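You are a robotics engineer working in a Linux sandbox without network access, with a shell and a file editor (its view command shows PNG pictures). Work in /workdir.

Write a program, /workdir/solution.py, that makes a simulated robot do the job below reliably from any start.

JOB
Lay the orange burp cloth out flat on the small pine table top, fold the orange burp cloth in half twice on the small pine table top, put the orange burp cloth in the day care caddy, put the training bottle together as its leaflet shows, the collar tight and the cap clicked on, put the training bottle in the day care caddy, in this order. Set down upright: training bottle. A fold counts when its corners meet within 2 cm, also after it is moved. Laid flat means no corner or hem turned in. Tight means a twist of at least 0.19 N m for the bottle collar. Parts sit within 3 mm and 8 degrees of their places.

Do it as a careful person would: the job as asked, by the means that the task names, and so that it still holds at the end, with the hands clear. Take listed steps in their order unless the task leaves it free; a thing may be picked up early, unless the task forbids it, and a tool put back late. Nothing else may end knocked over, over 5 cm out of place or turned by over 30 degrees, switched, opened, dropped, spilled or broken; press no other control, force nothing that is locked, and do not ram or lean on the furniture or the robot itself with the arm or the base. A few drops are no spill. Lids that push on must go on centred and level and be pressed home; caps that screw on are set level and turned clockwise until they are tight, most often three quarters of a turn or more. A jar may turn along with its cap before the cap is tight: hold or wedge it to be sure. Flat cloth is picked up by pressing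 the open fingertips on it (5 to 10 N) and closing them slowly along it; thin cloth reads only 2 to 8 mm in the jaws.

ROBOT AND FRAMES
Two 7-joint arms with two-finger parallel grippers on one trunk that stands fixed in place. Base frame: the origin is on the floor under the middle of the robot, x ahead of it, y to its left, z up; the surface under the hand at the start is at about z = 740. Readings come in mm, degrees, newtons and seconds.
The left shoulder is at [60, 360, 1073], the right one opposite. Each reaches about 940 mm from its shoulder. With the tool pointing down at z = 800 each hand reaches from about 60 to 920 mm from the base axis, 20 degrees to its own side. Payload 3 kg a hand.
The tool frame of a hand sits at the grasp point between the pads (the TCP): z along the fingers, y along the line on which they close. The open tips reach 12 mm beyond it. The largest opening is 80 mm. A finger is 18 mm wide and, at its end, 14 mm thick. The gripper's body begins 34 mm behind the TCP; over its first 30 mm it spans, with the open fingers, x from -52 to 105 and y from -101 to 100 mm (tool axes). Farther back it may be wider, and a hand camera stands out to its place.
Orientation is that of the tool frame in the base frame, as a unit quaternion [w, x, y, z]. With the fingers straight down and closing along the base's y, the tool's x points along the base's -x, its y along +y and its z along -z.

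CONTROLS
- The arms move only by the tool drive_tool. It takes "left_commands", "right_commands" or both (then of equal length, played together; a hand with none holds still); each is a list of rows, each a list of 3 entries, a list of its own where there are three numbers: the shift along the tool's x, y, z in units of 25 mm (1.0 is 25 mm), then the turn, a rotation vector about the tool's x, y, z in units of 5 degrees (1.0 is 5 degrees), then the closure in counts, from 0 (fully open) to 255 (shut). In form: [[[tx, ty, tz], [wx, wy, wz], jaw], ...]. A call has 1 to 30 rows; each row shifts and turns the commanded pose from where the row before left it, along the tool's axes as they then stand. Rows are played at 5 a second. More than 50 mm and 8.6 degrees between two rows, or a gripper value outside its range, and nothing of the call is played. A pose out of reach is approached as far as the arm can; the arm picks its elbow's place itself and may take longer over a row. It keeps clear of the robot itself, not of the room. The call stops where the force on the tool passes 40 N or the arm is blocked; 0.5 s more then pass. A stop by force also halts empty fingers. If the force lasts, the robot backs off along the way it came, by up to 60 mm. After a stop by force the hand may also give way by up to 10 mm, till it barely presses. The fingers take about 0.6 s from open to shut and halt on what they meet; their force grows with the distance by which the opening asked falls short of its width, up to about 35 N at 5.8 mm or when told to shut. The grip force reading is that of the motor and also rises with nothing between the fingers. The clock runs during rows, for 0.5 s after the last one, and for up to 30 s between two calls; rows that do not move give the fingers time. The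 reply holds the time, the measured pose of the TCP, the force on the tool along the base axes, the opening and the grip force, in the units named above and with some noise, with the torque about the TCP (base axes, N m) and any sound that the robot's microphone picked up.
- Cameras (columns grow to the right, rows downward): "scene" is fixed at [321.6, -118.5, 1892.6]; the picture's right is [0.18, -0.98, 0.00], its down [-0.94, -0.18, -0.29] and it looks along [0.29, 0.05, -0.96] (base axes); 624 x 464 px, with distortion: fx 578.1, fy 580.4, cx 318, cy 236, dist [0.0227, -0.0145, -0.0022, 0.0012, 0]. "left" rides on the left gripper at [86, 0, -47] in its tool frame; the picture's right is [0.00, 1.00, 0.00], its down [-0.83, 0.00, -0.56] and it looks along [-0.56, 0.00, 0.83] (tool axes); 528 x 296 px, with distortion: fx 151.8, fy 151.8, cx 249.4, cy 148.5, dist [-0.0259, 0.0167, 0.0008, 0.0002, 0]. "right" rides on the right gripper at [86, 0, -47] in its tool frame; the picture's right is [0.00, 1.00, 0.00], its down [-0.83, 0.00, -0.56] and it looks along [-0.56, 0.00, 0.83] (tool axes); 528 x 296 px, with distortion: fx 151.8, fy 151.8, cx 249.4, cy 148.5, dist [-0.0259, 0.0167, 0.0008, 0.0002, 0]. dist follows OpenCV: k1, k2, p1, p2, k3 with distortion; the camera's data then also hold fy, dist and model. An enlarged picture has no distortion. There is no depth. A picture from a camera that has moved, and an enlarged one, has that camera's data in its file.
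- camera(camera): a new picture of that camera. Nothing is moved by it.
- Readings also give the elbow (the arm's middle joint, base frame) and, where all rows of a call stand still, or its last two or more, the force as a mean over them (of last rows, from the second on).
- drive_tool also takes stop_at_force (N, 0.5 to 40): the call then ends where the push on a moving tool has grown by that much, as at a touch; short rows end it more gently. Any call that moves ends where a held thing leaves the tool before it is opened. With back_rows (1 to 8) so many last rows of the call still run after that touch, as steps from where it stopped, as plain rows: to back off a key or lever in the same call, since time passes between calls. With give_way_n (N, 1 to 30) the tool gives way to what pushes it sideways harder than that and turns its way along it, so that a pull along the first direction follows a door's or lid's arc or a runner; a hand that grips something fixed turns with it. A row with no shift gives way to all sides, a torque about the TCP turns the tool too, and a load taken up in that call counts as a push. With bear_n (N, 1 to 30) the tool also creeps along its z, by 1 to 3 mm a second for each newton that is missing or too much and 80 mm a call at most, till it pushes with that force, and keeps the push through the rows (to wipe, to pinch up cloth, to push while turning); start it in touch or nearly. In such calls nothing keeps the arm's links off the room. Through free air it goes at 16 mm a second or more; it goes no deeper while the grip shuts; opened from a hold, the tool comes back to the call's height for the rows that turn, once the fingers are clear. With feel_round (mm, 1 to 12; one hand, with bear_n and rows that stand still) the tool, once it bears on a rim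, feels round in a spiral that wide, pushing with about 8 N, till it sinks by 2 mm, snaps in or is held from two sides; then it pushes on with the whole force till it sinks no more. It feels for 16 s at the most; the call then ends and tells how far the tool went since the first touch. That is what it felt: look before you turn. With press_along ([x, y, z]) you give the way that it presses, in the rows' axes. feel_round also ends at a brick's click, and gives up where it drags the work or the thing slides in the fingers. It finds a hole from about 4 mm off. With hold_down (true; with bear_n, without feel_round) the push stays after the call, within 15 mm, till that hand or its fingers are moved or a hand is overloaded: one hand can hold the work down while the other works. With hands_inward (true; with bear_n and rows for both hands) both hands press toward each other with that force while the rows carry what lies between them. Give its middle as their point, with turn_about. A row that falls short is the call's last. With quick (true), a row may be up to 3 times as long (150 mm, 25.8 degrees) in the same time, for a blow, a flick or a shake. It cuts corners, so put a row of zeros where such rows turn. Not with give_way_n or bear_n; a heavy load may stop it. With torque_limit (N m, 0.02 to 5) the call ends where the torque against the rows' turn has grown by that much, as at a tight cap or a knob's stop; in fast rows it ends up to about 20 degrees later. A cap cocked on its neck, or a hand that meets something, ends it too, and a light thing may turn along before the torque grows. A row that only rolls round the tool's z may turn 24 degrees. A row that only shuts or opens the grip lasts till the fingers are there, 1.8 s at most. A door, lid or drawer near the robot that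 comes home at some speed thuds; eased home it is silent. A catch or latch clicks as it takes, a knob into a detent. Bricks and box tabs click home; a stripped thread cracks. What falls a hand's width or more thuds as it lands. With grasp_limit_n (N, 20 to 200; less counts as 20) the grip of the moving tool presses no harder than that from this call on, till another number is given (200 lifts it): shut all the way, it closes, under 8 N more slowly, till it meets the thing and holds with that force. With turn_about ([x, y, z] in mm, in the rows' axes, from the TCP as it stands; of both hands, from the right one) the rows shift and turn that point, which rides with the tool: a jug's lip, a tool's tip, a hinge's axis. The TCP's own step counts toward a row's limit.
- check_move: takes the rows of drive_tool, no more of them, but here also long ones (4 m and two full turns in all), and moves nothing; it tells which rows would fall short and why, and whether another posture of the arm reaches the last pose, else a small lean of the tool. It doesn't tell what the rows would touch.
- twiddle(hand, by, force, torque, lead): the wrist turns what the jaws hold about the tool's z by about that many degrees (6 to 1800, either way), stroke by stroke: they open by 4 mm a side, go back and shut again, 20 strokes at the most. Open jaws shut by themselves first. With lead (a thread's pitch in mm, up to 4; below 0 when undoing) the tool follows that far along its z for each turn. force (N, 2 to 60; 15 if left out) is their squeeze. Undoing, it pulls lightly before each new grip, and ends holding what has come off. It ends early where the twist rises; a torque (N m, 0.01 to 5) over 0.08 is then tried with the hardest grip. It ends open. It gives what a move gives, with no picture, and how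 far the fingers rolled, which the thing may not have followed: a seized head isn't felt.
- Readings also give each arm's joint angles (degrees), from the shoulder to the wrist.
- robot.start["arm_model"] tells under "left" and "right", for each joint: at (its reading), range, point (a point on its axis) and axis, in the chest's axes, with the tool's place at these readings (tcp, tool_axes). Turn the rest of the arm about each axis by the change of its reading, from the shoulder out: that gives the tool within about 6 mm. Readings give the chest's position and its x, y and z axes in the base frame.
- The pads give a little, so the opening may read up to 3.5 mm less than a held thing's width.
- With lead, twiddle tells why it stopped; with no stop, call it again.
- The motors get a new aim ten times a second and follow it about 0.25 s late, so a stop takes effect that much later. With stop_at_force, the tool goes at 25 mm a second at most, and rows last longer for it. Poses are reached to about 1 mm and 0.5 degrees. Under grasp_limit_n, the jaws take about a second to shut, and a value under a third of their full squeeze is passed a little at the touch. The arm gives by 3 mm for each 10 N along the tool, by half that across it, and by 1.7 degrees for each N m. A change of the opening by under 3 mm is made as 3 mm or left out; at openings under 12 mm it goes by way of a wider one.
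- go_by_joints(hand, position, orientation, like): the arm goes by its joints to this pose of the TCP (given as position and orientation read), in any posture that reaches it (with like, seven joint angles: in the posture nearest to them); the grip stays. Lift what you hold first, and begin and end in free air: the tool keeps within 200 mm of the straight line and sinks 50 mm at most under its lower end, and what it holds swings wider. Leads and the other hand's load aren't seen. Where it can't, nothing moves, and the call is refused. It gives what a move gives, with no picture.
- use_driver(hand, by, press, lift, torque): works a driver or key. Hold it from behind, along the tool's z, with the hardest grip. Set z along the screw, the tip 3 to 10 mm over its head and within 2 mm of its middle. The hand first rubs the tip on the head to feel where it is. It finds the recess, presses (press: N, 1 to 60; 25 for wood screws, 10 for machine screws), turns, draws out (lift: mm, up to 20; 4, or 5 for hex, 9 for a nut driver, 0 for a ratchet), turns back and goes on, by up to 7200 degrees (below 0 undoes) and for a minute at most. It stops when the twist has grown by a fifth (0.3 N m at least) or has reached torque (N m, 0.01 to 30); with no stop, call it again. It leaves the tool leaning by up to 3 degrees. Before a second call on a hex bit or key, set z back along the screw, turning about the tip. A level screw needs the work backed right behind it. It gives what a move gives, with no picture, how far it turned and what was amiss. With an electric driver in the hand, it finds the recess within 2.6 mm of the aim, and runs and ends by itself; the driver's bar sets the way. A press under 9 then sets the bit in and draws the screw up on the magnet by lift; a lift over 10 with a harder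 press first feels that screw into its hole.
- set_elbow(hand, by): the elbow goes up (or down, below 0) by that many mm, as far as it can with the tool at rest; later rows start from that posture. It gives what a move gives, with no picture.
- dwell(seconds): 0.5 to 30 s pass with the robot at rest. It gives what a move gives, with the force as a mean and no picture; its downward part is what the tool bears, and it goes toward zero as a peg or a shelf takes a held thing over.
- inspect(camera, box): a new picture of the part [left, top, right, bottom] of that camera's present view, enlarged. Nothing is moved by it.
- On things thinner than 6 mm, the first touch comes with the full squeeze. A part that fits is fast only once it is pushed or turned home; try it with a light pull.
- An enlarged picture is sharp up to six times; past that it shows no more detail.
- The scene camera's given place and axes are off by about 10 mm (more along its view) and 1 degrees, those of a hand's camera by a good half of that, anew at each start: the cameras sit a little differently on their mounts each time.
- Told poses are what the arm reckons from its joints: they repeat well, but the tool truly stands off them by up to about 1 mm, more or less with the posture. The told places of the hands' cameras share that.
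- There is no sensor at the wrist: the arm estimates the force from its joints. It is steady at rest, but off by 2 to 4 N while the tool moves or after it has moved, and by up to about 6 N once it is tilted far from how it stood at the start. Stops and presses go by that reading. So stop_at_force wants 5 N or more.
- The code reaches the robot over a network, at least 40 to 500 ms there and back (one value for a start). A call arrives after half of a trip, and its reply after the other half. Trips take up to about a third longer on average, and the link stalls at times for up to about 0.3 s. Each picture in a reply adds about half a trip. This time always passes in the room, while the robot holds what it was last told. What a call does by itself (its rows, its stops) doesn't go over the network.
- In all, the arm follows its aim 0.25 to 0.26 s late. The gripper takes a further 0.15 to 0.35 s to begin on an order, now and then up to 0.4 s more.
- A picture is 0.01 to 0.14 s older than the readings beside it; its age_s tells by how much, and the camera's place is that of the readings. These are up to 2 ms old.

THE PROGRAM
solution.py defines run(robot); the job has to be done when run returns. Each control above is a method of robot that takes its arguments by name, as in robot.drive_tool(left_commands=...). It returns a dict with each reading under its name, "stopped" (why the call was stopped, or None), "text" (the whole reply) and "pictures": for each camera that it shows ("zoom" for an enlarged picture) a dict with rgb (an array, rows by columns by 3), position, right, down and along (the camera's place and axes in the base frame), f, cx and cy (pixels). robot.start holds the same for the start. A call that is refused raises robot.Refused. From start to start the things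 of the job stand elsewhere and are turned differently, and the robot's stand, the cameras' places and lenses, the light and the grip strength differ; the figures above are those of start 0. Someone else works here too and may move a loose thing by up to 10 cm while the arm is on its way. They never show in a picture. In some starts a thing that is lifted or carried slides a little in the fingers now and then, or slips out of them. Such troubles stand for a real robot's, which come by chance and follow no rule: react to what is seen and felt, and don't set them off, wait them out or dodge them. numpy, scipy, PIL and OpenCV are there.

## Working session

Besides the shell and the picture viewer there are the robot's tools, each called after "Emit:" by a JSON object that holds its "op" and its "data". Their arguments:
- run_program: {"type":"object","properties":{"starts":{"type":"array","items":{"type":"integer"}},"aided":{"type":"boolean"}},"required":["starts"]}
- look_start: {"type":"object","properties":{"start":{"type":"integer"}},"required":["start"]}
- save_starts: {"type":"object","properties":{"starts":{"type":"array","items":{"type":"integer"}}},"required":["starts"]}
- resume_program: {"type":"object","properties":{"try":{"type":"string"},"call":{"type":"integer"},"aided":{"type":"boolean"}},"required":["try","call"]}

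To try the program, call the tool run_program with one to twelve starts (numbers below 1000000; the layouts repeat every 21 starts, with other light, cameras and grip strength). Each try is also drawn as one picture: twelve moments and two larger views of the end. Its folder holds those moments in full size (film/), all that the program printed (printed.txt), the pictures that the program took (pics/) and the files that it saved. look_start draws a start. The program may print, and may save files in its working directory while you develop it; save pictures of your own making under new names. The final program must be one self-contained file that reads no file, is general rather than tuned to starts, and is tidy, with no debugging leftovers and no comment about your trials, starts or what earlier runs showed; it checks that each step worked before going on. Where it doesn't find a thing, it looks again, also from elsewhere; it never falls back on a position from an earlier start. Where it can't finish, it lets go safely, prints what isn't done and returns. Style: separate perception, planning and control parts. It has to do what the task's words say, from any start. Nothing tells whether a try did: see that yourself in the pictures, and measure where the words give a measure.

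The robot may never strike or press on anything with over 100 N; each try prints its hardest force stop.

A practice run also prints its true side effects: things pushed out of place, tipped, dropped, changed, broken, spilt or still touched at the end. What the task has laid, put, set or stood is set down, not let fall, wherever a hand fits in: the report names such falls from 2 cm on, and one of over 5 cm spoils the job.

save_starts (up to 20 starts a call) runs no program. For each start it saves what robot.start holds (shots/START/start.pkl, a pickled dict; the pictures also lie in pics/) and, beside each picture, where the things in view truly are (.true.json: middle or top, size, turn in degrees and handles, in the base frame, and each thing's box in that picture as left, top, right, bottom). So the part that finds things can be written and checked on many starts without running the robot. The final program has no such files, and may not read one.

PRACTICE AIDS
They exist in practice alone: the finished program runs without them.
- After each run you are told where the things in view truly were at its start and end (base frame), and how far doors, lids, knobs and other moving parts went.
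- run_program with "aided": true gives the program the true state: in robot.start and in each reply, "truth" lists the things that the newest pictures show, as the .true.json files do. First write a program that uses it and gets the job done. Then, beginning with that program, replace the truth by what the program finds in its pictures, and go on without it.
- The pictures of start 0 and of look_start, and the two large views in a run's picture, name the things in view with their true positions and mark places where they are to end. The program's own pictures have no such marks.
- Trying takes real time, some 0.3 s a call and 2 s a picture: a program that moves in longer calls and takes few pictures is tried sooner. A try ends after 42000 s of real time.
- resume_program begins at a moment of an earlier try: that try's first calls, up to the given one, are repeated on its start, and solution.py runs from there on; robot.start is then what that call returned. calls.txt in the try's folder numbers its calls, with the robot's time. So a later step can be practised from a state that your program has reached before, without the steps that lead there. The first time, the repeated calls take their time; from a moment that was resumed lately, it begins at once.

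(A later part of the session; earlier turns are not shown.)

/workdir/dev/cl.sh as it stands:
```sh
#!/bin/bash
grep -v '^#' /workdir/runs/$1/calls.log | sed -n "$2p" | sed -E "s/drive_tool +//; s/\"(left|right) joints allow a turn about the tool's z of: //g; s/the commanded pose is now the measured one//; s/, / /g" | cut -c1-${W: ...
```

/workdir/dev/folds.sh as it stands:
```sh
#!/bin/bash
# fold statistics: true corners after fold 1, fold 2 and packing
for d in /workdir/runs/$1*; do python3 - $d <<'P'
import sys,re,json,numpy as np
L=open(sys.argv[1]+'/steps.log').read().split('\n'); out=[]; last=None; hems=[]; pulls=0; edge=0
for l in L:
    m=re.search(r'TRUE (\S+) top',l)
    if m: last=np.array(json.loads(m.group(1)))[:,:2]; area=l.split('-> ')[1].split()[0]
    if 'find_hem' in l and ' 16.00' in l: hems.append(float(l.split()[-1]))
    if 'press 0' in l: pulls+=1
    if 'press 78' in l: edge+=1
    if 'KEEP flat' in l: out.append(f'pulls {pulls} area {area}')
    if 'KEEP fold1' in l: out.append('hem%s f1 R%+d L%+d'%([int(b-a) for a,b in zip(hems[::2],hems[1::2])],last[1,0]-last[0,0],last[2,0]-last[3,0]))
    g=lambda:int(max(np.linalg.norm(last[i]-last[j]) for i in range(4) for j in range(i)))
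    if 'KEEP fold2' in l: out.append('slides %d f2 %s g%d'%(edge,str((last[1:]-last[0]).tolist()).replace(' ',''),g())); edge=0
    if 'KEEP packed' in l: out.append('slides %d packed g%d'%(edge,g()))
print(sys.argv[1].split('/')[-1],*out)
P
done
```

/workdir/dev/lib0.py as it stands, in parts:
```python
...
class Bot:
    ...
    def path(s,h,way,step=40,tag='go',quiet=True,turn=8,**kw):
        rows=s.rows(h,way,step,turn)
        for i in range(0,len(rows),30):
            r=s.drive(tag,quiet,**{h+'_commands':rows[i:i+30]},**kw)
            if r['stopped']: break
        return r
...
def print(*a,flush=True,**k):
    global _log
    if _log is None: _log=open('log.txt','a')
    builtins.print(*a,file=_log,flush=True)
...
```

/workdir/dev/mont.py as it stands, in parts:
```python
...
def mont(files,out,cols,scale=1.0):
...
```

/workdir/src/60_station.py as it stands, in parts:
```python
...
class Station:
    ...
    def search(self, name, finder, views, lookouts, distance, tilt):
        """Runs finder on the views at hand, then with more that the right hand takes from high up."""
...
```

```bash
cd /workdir; dev/folds.sh 109; for r in 109_start214 109_start218; do echo == $r; tail -8 runs/$r/steps.log | cut -c1-200; done; dev/cl.sh 109_start214 62,71 | cut -c1-420; echo; dev/cl.sh 109_start218 59,66 | cut -c1-420; grep -h "stopped" runs/109_start213/calls.log | grep -v "as much as was asked" | cut -c1-420
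```

```text
109_start211 pulls 4 area 0.982 hem[15, 4] f1 R+0 L-15 slides 4 f2 [[2,-1],[0,5],[-6,14]] g17 slides 1 packed g18
109_start213 pulls 3 area 0.967 hem[10, 4] f1 R+1 L+9 slides 3 f2 [[0,1],[-1,9],[0,-1]] g10 slides 1 packed g9
109_start214
109_start216 pulls 7 area 0.949 pulls 9 area 0.973 hem[21, 20, 5] f1 R+8 L-25
109_start217 pulls 6 area 0.965 hem[7, 5] f1 R+4 L+15 slides 4 f2 [[-8,3],[-19,15],[-17,-1]] g24 slides 3 packed g24
109_start218
== 109_start214
60 clear_cloth_zone -> None
60 KEEP cleared 60
64 find_cloth [760.1 -32.1] [440.  467.5] -> 0.596 Box[625.6 -41.1][366.3 244. ]-3.3 [[559,-155],[801,-162],[691,76],[450,82]] TRUE [[555,-160,741],[800,-166,746],[693,82,741],[446,86,742]] top 777 0.
65 find_cloth [625.6 -41.1] [215.  157.5] -> 0.602 Box[626.6 -39.9][365.8 246.7]-2.9 [[560,-157],[803,-165],[694,79],[450,83]] TRUE [[555,-160,741],[800,-166,746],[693,82,741],[446,86,742]] top 777 0.
68 ! press 0.00 a hand did not get where it was sent (out of reach)
68 ! lay_flat a hand did not get where it was sent (out of reach)
68 > let_go
74 let_go -> None
== 109_start218
47 clear_cloth_zone -> None
47 KEEP cleared 47
51 find_cloth [ 808.8 -131.5] [440.  467.5] -> 0.578 Box[ 721.5 -161.1][367.4 243. ]-11.0 [[641,-260],[880,-304],[798,-56],[563,-15]] TRUE [[638,-267,741],[879,-307,746],[805,-46,741],[561,-10,742]] t
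52 find_cloth [ 721.5 -161.1] [228.5 179.3] -> 0.593 Box[ 723.  -159.6][367.2 248.5]-9.8 [[638,-265],[882,-306],[801,-47],[562,-12]] TRUE [[638,-267,741],[879,-307,746],[805,-46,741],[561,-10,742]] to
59 ! press 0.00 a hand did not get where it was sent (out of reach)
59 ! lay_flat a hand did not get where it was sent (out of reach)
59 > let_go
69 let_go -> None
62 95.8 r[13] [658.9 -57.0 1113.6] F[-1.2 -0.1 0.8] Tz-0.04 w80.0 g0.1 E[278 -258 1294] J[25 33 0 64 6 96 25] [[100.0 -250.0]"]
63 96.7 r[1] [658.0 -56.8 1112.7] F[-0.4 -1.0 0.3] Tz-0.09 w80.0 g0.1 E[278 -258 1295] J[25 33 0 64 6 96 25] [[100.0 -250.0]"]
64 None camera {'camera': 'right'} 
65 None inspect {'camera': 'right' 'box': [106 10 401 176]} 
66 100.6 r[9] [771.1 -144.6 1112.4] F[-1.5 0.8 0.4] Tz-0.09 w0.0 g17.7 E[344 -248 1190] J[24 54 -8 29 -7 103 -26] ['right hand out of reach approached as far as the arm can: row 9 (row 9: the arm is stretched; short by 9.0 mm and 3.0 degrees)' [150.0 -180.0]"]
67 101.6 r[1] [773.2 -146.1 1110.9] F[-1.0 -0.6 -0.8] Tz-0.01 w0.0 g17.8 E[346 -248 1184] J[23 56 -8 27 -8 103 -27] ['right hand out of reach approached as far as the arm can: row 1 (row 1: the arm is stretched; short by 7.0 mm and 2.0 degrees)' [150.0 -180.0]
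68 102.7 r[1] [773.6 -148.0 1111.2] F[-0.6 -0.9 -0.2] Tz-0.1 w0.0 g18.2 E[340 -248 1197] J[24 53 -11 31 -6 101 -27] ['right hand out of reach approached as far as the arm can: row 1 (row 1: the arm is stretched; short by 6.0 mm and 1.0 degrees)' [150.0 -180.0]
69 104.0 l[2] [399.7 379.9 1100.7] F[-2.0 -0.6 0.3] Tz-0.28 w71.6 g0.0 E[-75 355 1369] [[170.0 -270.0]"]
70 105.0 l[1] [399.7 379.9 1100.5] F[-2.0 -0.6 0.3] Tz-0.28 w71.6 g0.2 E[-75 355 1369] [[170.0 -270.0]"]
71 105.9 l[1] [399.5 379.8 1089.6] F[-0.2 -0.3 2.8] Tz0.02 w71.6 g0.1 E[-74 357 1370] [[170.0 -270.0]"]

59 87.3 l[6] [583.8 -30.8 1069.6] F[1.4 -0.6 -0.2] Tz-0.01 w0.0 g20.6 E[191 263 1355] ['left hand out of reach approached as far as the arm can: row 1 (row 1: the arm would meet the other arm; short by 37.0 mm and 0.0' [140.0 0.0]"]
60 88.4 l[2] [583.9 -30.8 1079.4] F[0.9 -1.5 -1.8] Tz-0.04 w0.0 g20.5 E[188 265 1357] [[160.0 0.0]"]
61 89.3 l[1] [583.8 -30.8 1079.0] F[0.8 -1.4 -1.8] Tz-0.04 w0.0 g20.2 E[188 265 1357] [[220.0 0.0]"]
62 90.2 l[1] [583.7 -30.5 1090.6] F[-0.3 -0.8 -1.5] Tz-0.01 w0.0 g20.0 E[187 266 1359] [[220.0 -120.0]"]
63 93.3 l[12] [399.6 379.8 1089.6] F[0.2 -2.2 -0.3] Tz-0.15 w0.0 g20.4 E[-74 433 1362] [[170.0 -270.0]"]
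64 94.3 l[1] [399.8 380.2 1089.8] F[-0.6 -1.3 -0.2] Tz-0.15 w0.0 g20.9 E[-71 434 1362] [[170.0 -270.0]"]
65 95.4 r[2] [653.8 -242.7 859.8] F[-1.7 -1.7 -1.9] Tz-0.06 w0.0 g20.5 E[274 -294 1311] J[19 29 -5 111 -18 46 -62] [[230.0 -160.0]"]
66 97.1 r[5] [653.3 -242.2 981.0] F[-1.1 0.4 -1.4] Tz-0.08 w0.0 g20.3 E[226 -309 1350] J[19 17 -4 109 -16 59 -66] [[190.0 -150.0]"]
392 619.6 drive_tool {'grasp_limit_n': 20} l[3] [515.8, 177.5, 772.7] F[0.8, 1.6, -0.5] Tz0.13 w15.2 g0.1 E[263, 300, 1322] ["left joints allow a turn about the tool's z of: [190.0, -230.0]", 'stopped in row 1 (left hand): the force on the tool passed its limit at 40 N (the readings are from after the stop); the commanded']
```

```bash
cd /workdir; dev/cl.sh 109_start218 53,58 | cut -c1-330; echo; grep -n "passed its limit" runs/109_start214/calls.log | cut -c1-420;  grep -v "^#" runs/109_start214/calls.log | grep -B4 -A4 "passed its limit" | cut -c1-150; echo; dev/cl.sh 109_start213 388,397 | cut -c1-150; awk '$1>=380 && $1<=410' runs/109_start213/steps.log | cut -c1-170; for r in 211 216 217; do echo $r;  sed -n '/KEEP cleared/,/KEEP fold1/p' runs/109_start$r/steps.log | grep -E "find_cloth|find_hem|pinch " | sed -E 's/find_cloth .*-> ([0-9.]+) .*TRUE/C \1/' | cut -c1-150; done
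```

```text
53 78.2 r[14] [654.4 -243.8 1115.0] F[-1.3 -0.7 -1.3] Tz0.02 w0.0 g20.3 E[199 -328 1367] J[8 11 9 97 -17 77 -69] [[190.0 -140.0]"]
54 79.4 go_by_joints {'hand': 'right'} r[0] [654.6 -244.3 1114.7] F[-0.4 -1.0 -0.7] Tz-0.03 w0.0 g20.2 E[195 -318 1366] J[19 11 -4 98 -15 76 -70] 
55 81.5 r[7] [654.1 -242.7 850.9] F[-0.1 -1.4 -0.8] Tz-0.07 w0.0 g20.1 E[277 -292 1307] J[19 30 -5 111 -18 45 -62] [[220.0 -160.0]"]
56 84.6 l[12] [583.8 -30.1 1089.5] F[0.1 -0.6 -0.3] Tz-0.12 w0.0 g19.7 E[188 265 1358] [[220.0 -120.0]"]
57 85.5 l[6] [583.9 -30.9 1069.8] F[1.5 -0.6 -0.2] Tz-0.01 w0.0 g20.3 E[191 263 1355] ['left hand out of reach approached as far as the arm can: row 1 (row 1: the arm would meet the other arm; short by 20.0 mm and 0.0' [140.0 0.0]"]
58 86.4 l[6] [583.8 -30.8 1069.5] F[1.5 -0.6 -0.2] Tz-0.01 w0.0 g20.8 E[191 263 1355] ['left hand out of reach approached as far as the arm can: row 1 (row 1: the arm would meet the other arm; short by 37.0 mm and 0.0' [140.0 0.0]"]

48:35 54.9 drive_tool {'grasp_limit_n': 20} l[3] [440.5, 165.1, 774.7] F[-0.2, 0.8, 2.4] Tz-0.14 w10.3 g19.3 E[226, 282, 1341] ["left joints allow a turn about the tool's z of: [190.0, -230.0]", 'stopped in row 1 (left hand): the force on the tool passed its limit at 40 N (the readings are from after the stop); the commanded']
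31 49.0 drive_tool  l[5] [441.6, 167.8, 872.4] F[-0.8, -0.2, 2.3] Tz0.01 w39.9 g0.1 E[144, 319, 1386] ["left joints allow a turn about the tool's z of
32 None inspect {'camera': 'left', 'box': [153, 69, 357, 183]} 
33 51.2 drive_tool  l[4] [440.5, 165.3, 793.7] F[-0.6, -0.5, 2.0] Tz0.07 w39.9 g0.0 E[212, 289, 1354] ["left joints allow a turn about the tool's z of
34 53.0 drive_tool {'stop_at_force': 9.0} l[5] [440.4, 165.3, 773.5] F[-0.5, -0.6, 3.0] Tz0.09 w39.9 g0.1 E[227, 282, 1342] ["left joints allow a turn
35 54.9 drive_tool {'grasp_limit_n': 20} l[3] [440.5, 165.1, 774.7] F[-0.2, 0.8, 2.4] Tz-0.14 w10.3 g19.3 E[226, 282, 1341] ["left joints allow a turn
36 56.1 drive_tool  l[2] [440.4, 165.2, 786.6] F[-0.3, 0.4, -1.4] Tz-0.29 w10.3 g19.0 E[218, 288, 1350] ["left joints allow a turn about the tool's z 
37 57.5 drive_tool  l[3] [445.3, 220.6, 789.4] F[-0.6, -0.9, 1.7] Tz-0.08 w10.3 g19.4 E[217, 312, 1356] ["left joints allow a turn about the tool's z 
38 58.5 drive_tool  l[1] [445.0, 221.0, 787.8] F[-1.1, 0.0, 1.4] Tz-0.04 w10.3 g19.9 E[217, 311, 1355] ["left joints allow a turn about the tool's z o
39 60.6 drive_tool {'stop_at_force': 6.0} l[6] [444.9, 220.3, 774.6] F[0.9, 0.4, 2.8] Tz0.14 w10.3 g19.0 E[229, 307, 1346] ["left joints allow a turn 

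388 614.4 l[2] [515.7 177.4 873.3] F[-0.4 0.6 -1.0] Tz0.11 w40.6 g0.1 E[192 318 1368] [[150.0 -190.0]"]
389 None inspect {'camera': 'left' 'box': [156 70 351 180]} 
390 616.2 l[4] [515.6 177.2 793.0] F[1.0 1.0 -1.7] Tz0.08 w40.6 g0.1 E[249 305 1332] [[190.0 -230.0]"]
391 617.7 {'stop_at_force': 9.0} l[4] [515.6 177.7 772.2] F[1.6 1.5 -0.9] Tz0.22 w40.6 g0.0 E[263 300 1322] [[190.0 -230.0]"]
392 619.6 {'grasp_limit_n': 20} l[3] [515.8 177.5 772.7] F[0.8 1.6 -0.5] Tz0.13 w15.2 g0.1 E[263 300 1322] [[190.0 -230.0]" 'stopped in row 1 (left ha
393 620.8 l[1] [515.8 177.5 772.7] F[0.6 1.5 -1.3] Tz0.12 w40.1 g0.1 E[263 300 1322] [[190.0 -230.0]"]
394 621.8 l[2] [515.9 177.4 782.6] F[0.7 1.3 -1.4] Tz0.2 w40.1 g0.1 E[256 303 1328] [[190.0 -230.0]"]
395 623.3 l[4] [515.3 178.0 873.3] F[-1.2 1.0 -2.7] Tz-0.01 w40.1 g0.0 E[191 320 1369] [[150.0 -190.0]"]
396 624.2 l[1] [515.7 177.1 872.8] F[-0.3 0.1 -1.8] Tz-0.07 w40.1 g0.1 E[192 320 1369] [[180.0 -190.0]"]
397 None inspect {'camera': 'left' 'box': [156 71 350 180]} 
380 lower_onto_bottle air vent [465.2  -1.8 887.  -86.7   0.    0. ] -> True
386 find_upright ((name band 744.00) (handle ring 818.00)) [445.2 -21.8] [486.2  19.2] -> ([465.2  -2.1] 0.45) (err [ 0.2 -1.1] tz 745.00 tilt 0)
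386 find_handles [465.2  -2.1] 818.00 -> 94.00 (-86.00 (740.00 764.00))
386 look_from_above -86.76 ->
386 find_upright ((air vent 828.00)) [453.2 -14.1] [478.2  10.9] -> ([465.2  -1.6] 0.78) (err [ 0.2 -0.6] tz 828.00 tilt 0)
386 sits_right air vent -> True
386 fit air vent -> None
386 KEEP vent 386
389 find_upright ((nipple 740.00)) [495.4 157.9] [536.4 198.9] -> ([515.7 177.2] 0.79) (err [ 0.7 -0.8] tz 740.00 tilt 0)
389 hover_over left nipple (0) -> [515.7 177.2 773.  -86.8   0.   -0. ]
397 find_upright ((nipple 740.00)) [495.7 157.2] [536.7 198.2] -> ([516.4 177.4] 0.78) (err [0.4 0.4] tz 740.00 tilt 0)
397 hover_over left nipple (0) -> [516.4 177.4 773.  -86.9   0.   -0. ]
401 take left nipple (0) -> [516.4 177.4 773.  -86.9   0.   -0. ]
405 find_upright ((name band 744.00) (handle ring 818.00)) [445.2 -22.1] [486.2  18.9] -> ([465.2  -1.8] 0.46) (err [ 0.2 -0.8] tz 745.00 tilt 0)
405 find_handles [465.2  -1.8] 818.00 -> 94.00 (-86.00 (740.00 764.00))
405 find_upright ((nipple 872.20)) [440.6 -26.2] [489.6  22.8] 2.00 -> ([464.9  -1.4] 0.58) (err [0.9 0.6] tz 870.00 tilt 0)
405 offset_in_hand nipple -> 0.79
405 bring_over_bottle nipple -86.78 -> [465.2  -1.8 905.  -86.8   0.    0. ]
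408 lower_onto_bottle nipple [465.2  -1.8 905.  -86.8   0.    0. ] -> True
211
53 C 0.585 [[559,-176,741],[785,-268,745],[772,3,741],[542,93,742]] top 776 0.6 gaps [244, 247, 435]
54 C 0.602 [[559,-176,741],[785,-268,745],[772,3,741],[542,93,742]] top 776 0.6 gaps [244, 247, 435]
75 C 0.813 [[503,-186,741],[704,-251,741],[700,117,741],[427,123,741]] top 777 0.83 gaps [211, 273, 465]
98 C 0.844 [[510,-273,741],[714,-251,741],[708,120,741],[434,76,741]] top 769 0.87 gaps [205, 278, 440]
119 C 0.801 [[432,-248,755],[664,-249,741],[703,124,741],[432,80,741]] top 766 0.82 gaps [232, 275, 460]
140 C 0.982 [[433,-253,741],[705,-252,741],[713,126,741],[434,124,741]] top 746 1.0 gaps [272, 279, 471]
155 pinch 48.00 -> True
156 find_hem [567.7  93.6] 179.13 16.00 -> 110.09
156 find_hem [567.7  93.6] -0.87 16.00 -> 125.91
157 find_hem [ 568.5 -218.7] 179.13 16.00 -> 114.81
157 find_hem [ 568.5 -218.7] -0.87 16.00 -> 119.25
175 C 0.504 [[522,-248,742],[522,-251,741],[518,130,741],[533,125,742]] top 763 0.52 gaps [3, 16, 381]
216
58 C 0.580 [[453,-210,741],[689,-277,746],[645,-9,741],[406,54,742]] top 776 0.6 gaps [245, 247, 436]
59 C 0.586 [[453,-210,741],[689,-277,746],[645,-9,741],[406,54,742]] top 776 0.6 gaps [245, 247, 436]
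80 C 0.776 [[422,-230,741],[683,-247,741],[629,0,741],[403,126,741]] top 766 0.79 gaps [262, 259, 466]
102 C 0.725 [[427,-217,741],[687,-154,741],[633,93,741],[382,126,741]] top 761 0.74 gaps [268, 253, 414]
124 C 0.878 [[395,-247,741],[672,-250,741],[653,71,741],[400,125,741]] top 770 0.89 gaps [277, 259, 463]
145 C 0.772 [[415,-211,741],[685,-181,741],[659,132,741],[406,129,741]] top 765 0.79 gaps [272, 253, 421]
166 C 0.918 [[400,-243,741],[675,-243,741],[665,131,741],[403,128,741]] top 766 0.94 gaps [275, 262, 460]
187 C 0.932 [[402,-247,741],[675,-243,741],[680,129,741],[411,128,741]] top 755 0.95 gaps [273, 269, 468]
208 C 0.949 [[400,-249,741],[676,-251,741],[677,128,741],[406,125,741]] top 755 0.96 gaps [276, 271, 468]
223 pinch 48.00 -> True
224 find_hem [534.5  93.5] 180.00 16.00 -> 105.78
224 find_hem [534.5  93.5] 0.00 16.00 -> 127.70
234 C 0.929 [[397,-247,741],[671,-251,741],[679,122,741],[421,129,741]] top 751 0.97 gaps [274, 258, 464]
235 C 0.946 [[397,-247,741],[671,-251,741],[679,122,741],[421,129,741]] top 751 0.97 gaps [274, 258, 464]
257 C 0.974 [[398,-249,741],[675,-251,741],[674,127,741],[405,129,741]] top 752 1.0 gaps [277, 269, 466]
278 C 0.973 [[400,-250,741],[675,-251,741],[678,127,741],[408,130,741]] top 753 0.99 gaps [275, 270, 468]
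293 pinch 48.00 -> True
294 find_hem [535.1  95.3] 179.77 16.00 -> 106.19
294 find_hem [535.1  95.3] -0.23 16.00 -> 126.42
295 find_hem [ 534.6 -217.4] 179.77 16.00 -> 114.45
295 find_hem [ 534.6 -217.4] -0.23 16.00 -> 119.75
313 C 0.513 [[479,-247,741],[487,-253,741],[496,125,741],[521,132,741]] top 761 0.54 gaps [10, 26, 386]
217
67 C 0.590 [[462,-207,741],[704,-242,746],[626,17,741],[382,50,742]] top 777 0.6 gaps [245, 246, 435]
68 C 0.598 [[462,-207,741],[704,-242,746],[626,17,741],[382,50,742]] top 777 0.6 gaps [245, 246, 435]
89 C 0.732 [[447,-217,741],[678,-252,741],[628,16,741],[399,120,741]] top 774 0.73 gaps [234, 252, 465]
111 C 0.719 [[433,-168,741],[708,-132,741],[643,128,741],[394,143,741]] top 765 0.73 gaps [277, 249, 417]
132 C 0.759 [[437,-193,741],[704,-141,741],[645,125,741],[396,149,742]] top 766 0.76 gaps [272, 250, 423]
153 C 0.889 [[405,-238,741],[679,-232,741],[657,118,741],[398,126,741]] top 774 0.91 gaps [274, 259, 455]
174 C 0.938 [[405,-251,741],[678,-235,741],[676,125,741],[404,124,741]] top 750 0.96 gaps [273, 272, 463]
195 C 0.965 [[402,-251,741],[675,-249,741],[676,125,741],[401,124,741]] top 746 0.98 gaps [273, 275, 465]
210 pinch 48.00 -> True
211 find_hem [533.3  91. ] 180.00 16.00 -> 109.02
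211 find_hem [533.3  91. ] 0.00 16.00 -> 117.00
212 find_hem [ 534.7 -218.2] 180.00 16.00 -> 114.83
212 find_hem [ 534.7 -218.2] 0.00 16.00 -> 120.53
230 C 0.488 [[483,-247,741],[487,-240,741],[513,135,742],[498,124,741]] top 760 0.5 gaps [8, 19, 383]
```

```bash
cd /workdir; sed -n '/KEEP fold1/,/KEEP fold2/p' runs/109_start217/steps.log | grep -E "find_cloth|turn_to|scoop" | sed -E 's/find_cloth .*-> ([0-9.]+) Box/C \1/' | cut -c1-200; cat > dev/pic_at.py <<'E'
"""pic_at.py RUN out cols scale n1 n2 ...: montage of the pictures taken at these call numbers (or 'C:from,to' = the cloth looks)"""
import sys,glob,re,os
sys.path.insert(0,'/workdir/dev'); from mont import mont
d='/workdir/runs/'+sys.argv[1]; calls=[l.split() for l in open(d+'/calls.log') if not l.startswith('#')]
ns=[int(c[0]) for c in calls if c[2] in('camera','inspect')]
files=sorted(f for f in glob.glob(d+'/pics/*.png') if not os.path.basename(f).startswith('000'))
assert len(ns)==len(files),(len(ns),len(files))
M=dict(zip(ns,files)); want=[]
for a in sys.argv[5:]:
    if a.startswith('C:'):
        lo,hi=map(int,a[2:].split(',')); want+=[int(l.split()[0]) for l in open(d+'/steps.log') if 'find_cloth' in l and lo<=int(l.split()[0])<=hi]
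    else: want.append(int(a))
mont([M[n] for n in want],'/workdir/view/'+sys.argv[2],int(sys.argv[3]),float(sys.argv[4])); print(want)
E
python dev/pic_at.py 109_start216 a.jpg 3 0.85 C:59,313
```

```text
247 C 0.491[ 529.5 -100.9][387.3 152.4]-6.7 [[349,-146],[715,-184],[715,-46],[347,-3]] TRUE [[716,-185,741],[709,-180,741],[337,-128,742],[346,-144,740]] top 759 0.51 gaps [9, 18, 383]
266 C 0.492[ 532.6 -107.2][383.9 149.1]-3.1 [[360,-163],[721,-180],[718,-43],[345,-25]] TRUE [[723,-182,741],[715,-178,741],[346,-147,742],[356,-163,741]] top 759 0.51 gaps [9, 19, 379]
284 C 0.494[ 529.4 -107. ][385.9 150. ]-2.4 [[357,-166],[720,-178],[713,-40],[340,-28]] TRUE [[722,-178,741],[715,-174,741],[343,-150,742],[353,-165,741]] top 758 0.5 gaps [8, 18, 380]
303 C 0.493[ 526.5 -108. ][384.2 150.9]-1.7 [[350,-168],[717,-176],[708,-38],[337,-29]] TRUE [[719,-177,741],[712,-173,741],[340,-152,742],[350,-167,741]] top 758 0.51 gaps [8, 18, 380]
307 turn_to_edge 90.00 14.00 -> 15.79
313 scoop -112.00 -> [ 357.8 -112.   745. ]
323 C 0.260[ 614.4 -109.4][196.5 147.2]2.8 [[521,-186],[716,-176],[704,-40],[518,-42]] TRUE [[717,-176,741],[709,-173,741],[698,-161,744],[700,-177,747]] top 763 0.26 gaps [9, 16, 24]
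[59, 80, 102, 124, 145, 166, 187, 208, 234, 235, 257, 278, 313]
```

View /workdir/view/a.jpg

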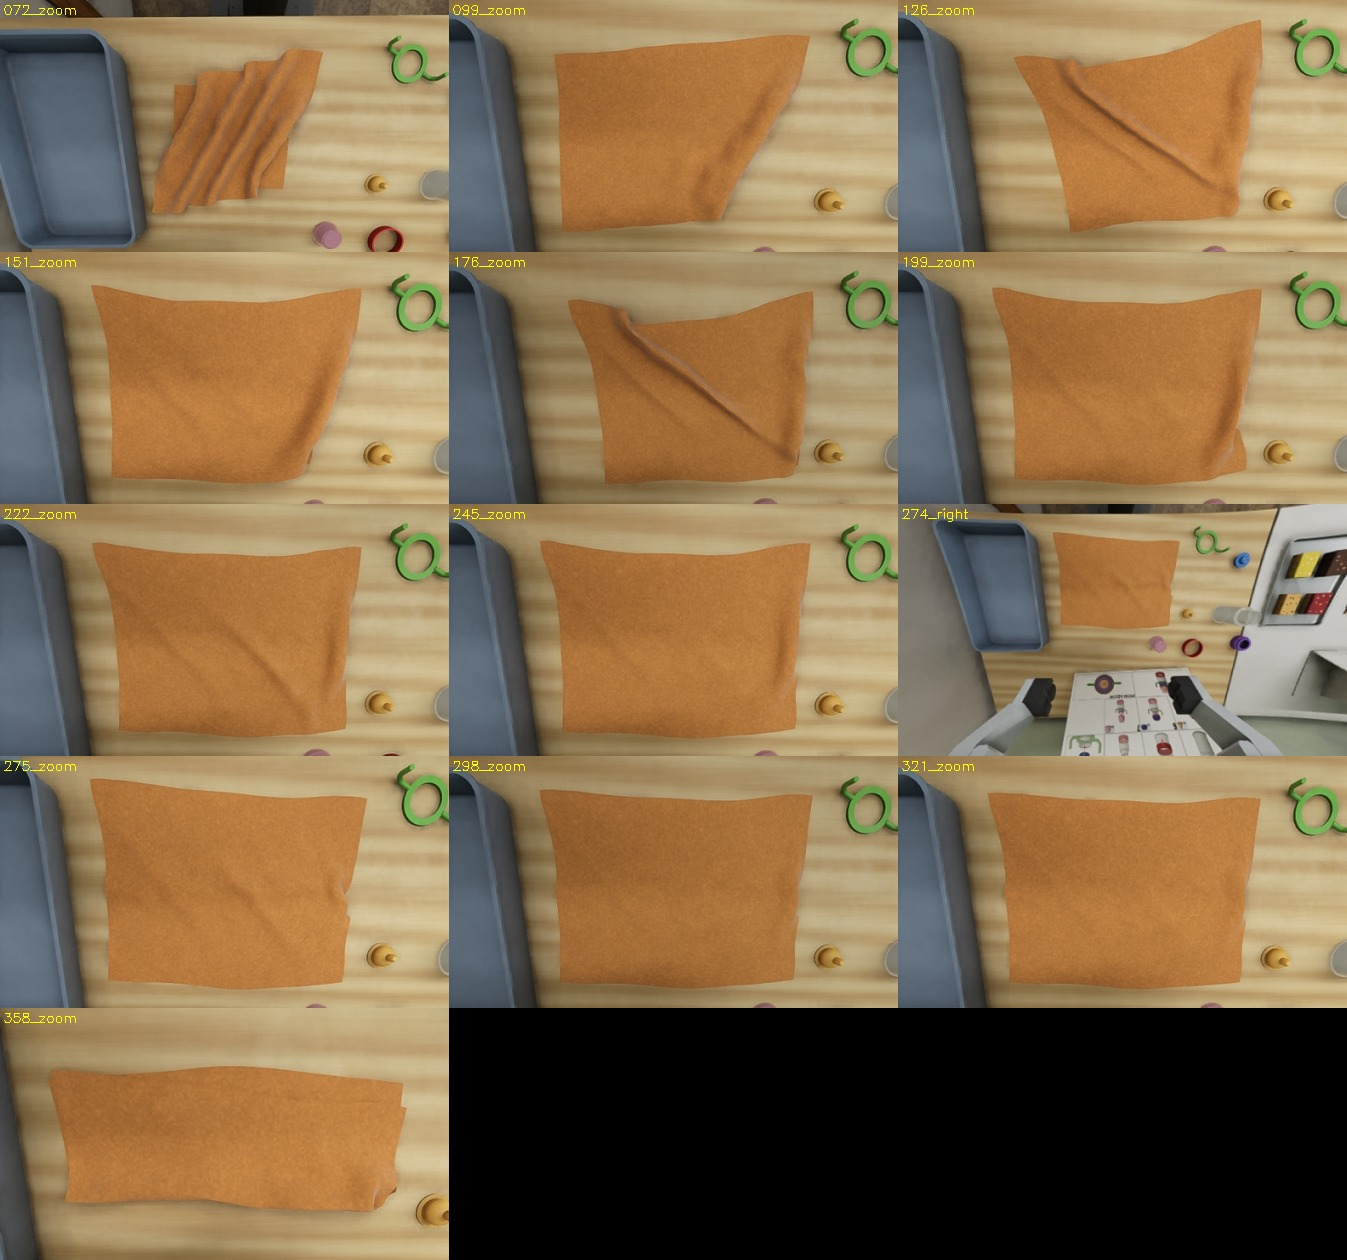

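```bash
cd /workdir; cat > dev/f1stat.py <<'E'
import re,glob,json,sys,numpy as np
for d in sorted(glob.glob('/workdir/runs/*')):
    if d.split('/')[-1]<sys.argv[1]: continue
    try: L=open(d+'/steps.log').read().split('\n')
    except: continue
    last=None; H=[]; flat=None
    for l in L:
        m=re.search(r'TRUE (\S+) top (\d+)',l)
        if m: last=np.array(json.loads(m.group(1)))[:,:2]; top=int(m.group(2)); area=l.split('-> ')[1].split()[0]
        if ' pinch ' in l: flat=(last,top,area); H=[]
        if 'find_hem' in l and ' 16.00' in l: H.append((float(re.search(r'\[ *([\d.]+)',l).group(1)),float(l.split()[-1])))
        if len(H)==4 and m and flat:
            F=flat[0]; o=[]
            for k,(a,b),n in((0,(3,2),'L'),(2,(0,1),'R')):
                o.append('%s off%+5.1f len%d sum%d diff%+3d gap%+3d,%+3d'%(n,H[k][0]-(F[a,0]+F[b,0])/2,F[b,0]-F[a,0],H[k][1]+H[k+1][1],H[k+1][1]-H[k][1],*(last[b]-last[a])))
            print(d.split('/')[-1].ljust(13),flat[2],flat[1],*o,sep=' | '); H=[]
E
python dev/f1stat.py 080
```

```text
093_start0    | 0.971 | 744 | L off -3.6 len276 sum229 diff+10 gap +6, +0 | R off -2.9 len273 sum229 diff +4 gap +2, -1
093_start18   | 0.974 | 744 | L off -1.6 len277 sum233 diff +4 gap +3, +1 | R off -3.9 len273 sum231 diff +7 gap +2, -3
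100_start212  | 0.975 | 745 | L off -2.3 len275 sum235 diff+10 gap+10, +2 | R off -3.5 len272 sum232 diff +7 gap +1, +0
100_start215  | 0.970 | 746 | L off -1.5 len280 sum231 diff +4 gap +6, +0 | R off -3.3 len270 sum233 diff +7 gap +4, -1
100_start220  | 0.973 | 746 | L off -2.0 len278 sum233 diff +6 gap +5, +0 | R off -4.8 len272 sum233 diff +6 gap +2, -1
100_start230  | 0.980 | 743 | L off -2.6 len279 sum234 diff+11 gap +9, +2 | R off -1.3 len275 sum230 diff +5 gap +3, -1
103_start228  | 0.983 | 745 | L off -3.1 len272 sum230 diff +8 gap +5, +2 | R off -6.2 len273 sum231 diff +6 gap+35, +1
104_start212  | 0.983 | 748 | L off -7.5 len270 sum234 diff+11 gap +3, +2 | R off -4.7 len273 sum231 diff +6 gap +3, -1
104_start228  | 0.968 | 748 | L off -4.6 len279 sum232 diff +8 gap +3, -1 | R off -5.5 len269 sum234 diff+12 gap+15, -6
108_start228  | 0.964 | 748 | L off -4.5 len279 sum233 diff +8 gap +5, +1 | R off -4.7 len269 sum231 diff +8 gap +3, -3
109_start211  | 0.982 | 746 | L off -5.8 len279 sum236 diff+15 gap-15, +5 | R off -0.5 len272 sum234 diff +4 gap +0, -3
109_start213  | 0.967 | 751 | L off -5.5 len275 sum236 diff+10 gap +9, +2 | R off -2.1 len273 sum232 diff +4 gap +1, +0
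109_start216  | 0.973 | 753 | L off -7.9 len270 sum232 diff+20 gap-25, -7 | R off -2.9 len275 sum234 diff +5 gap +8, -6
109_start217  | 0.965 | 746 | L off -5.2 len275 sum226 diff +7 gap+15,+11 | R off -3.8 len273 sum235 diff +5 gap +4, +7
```

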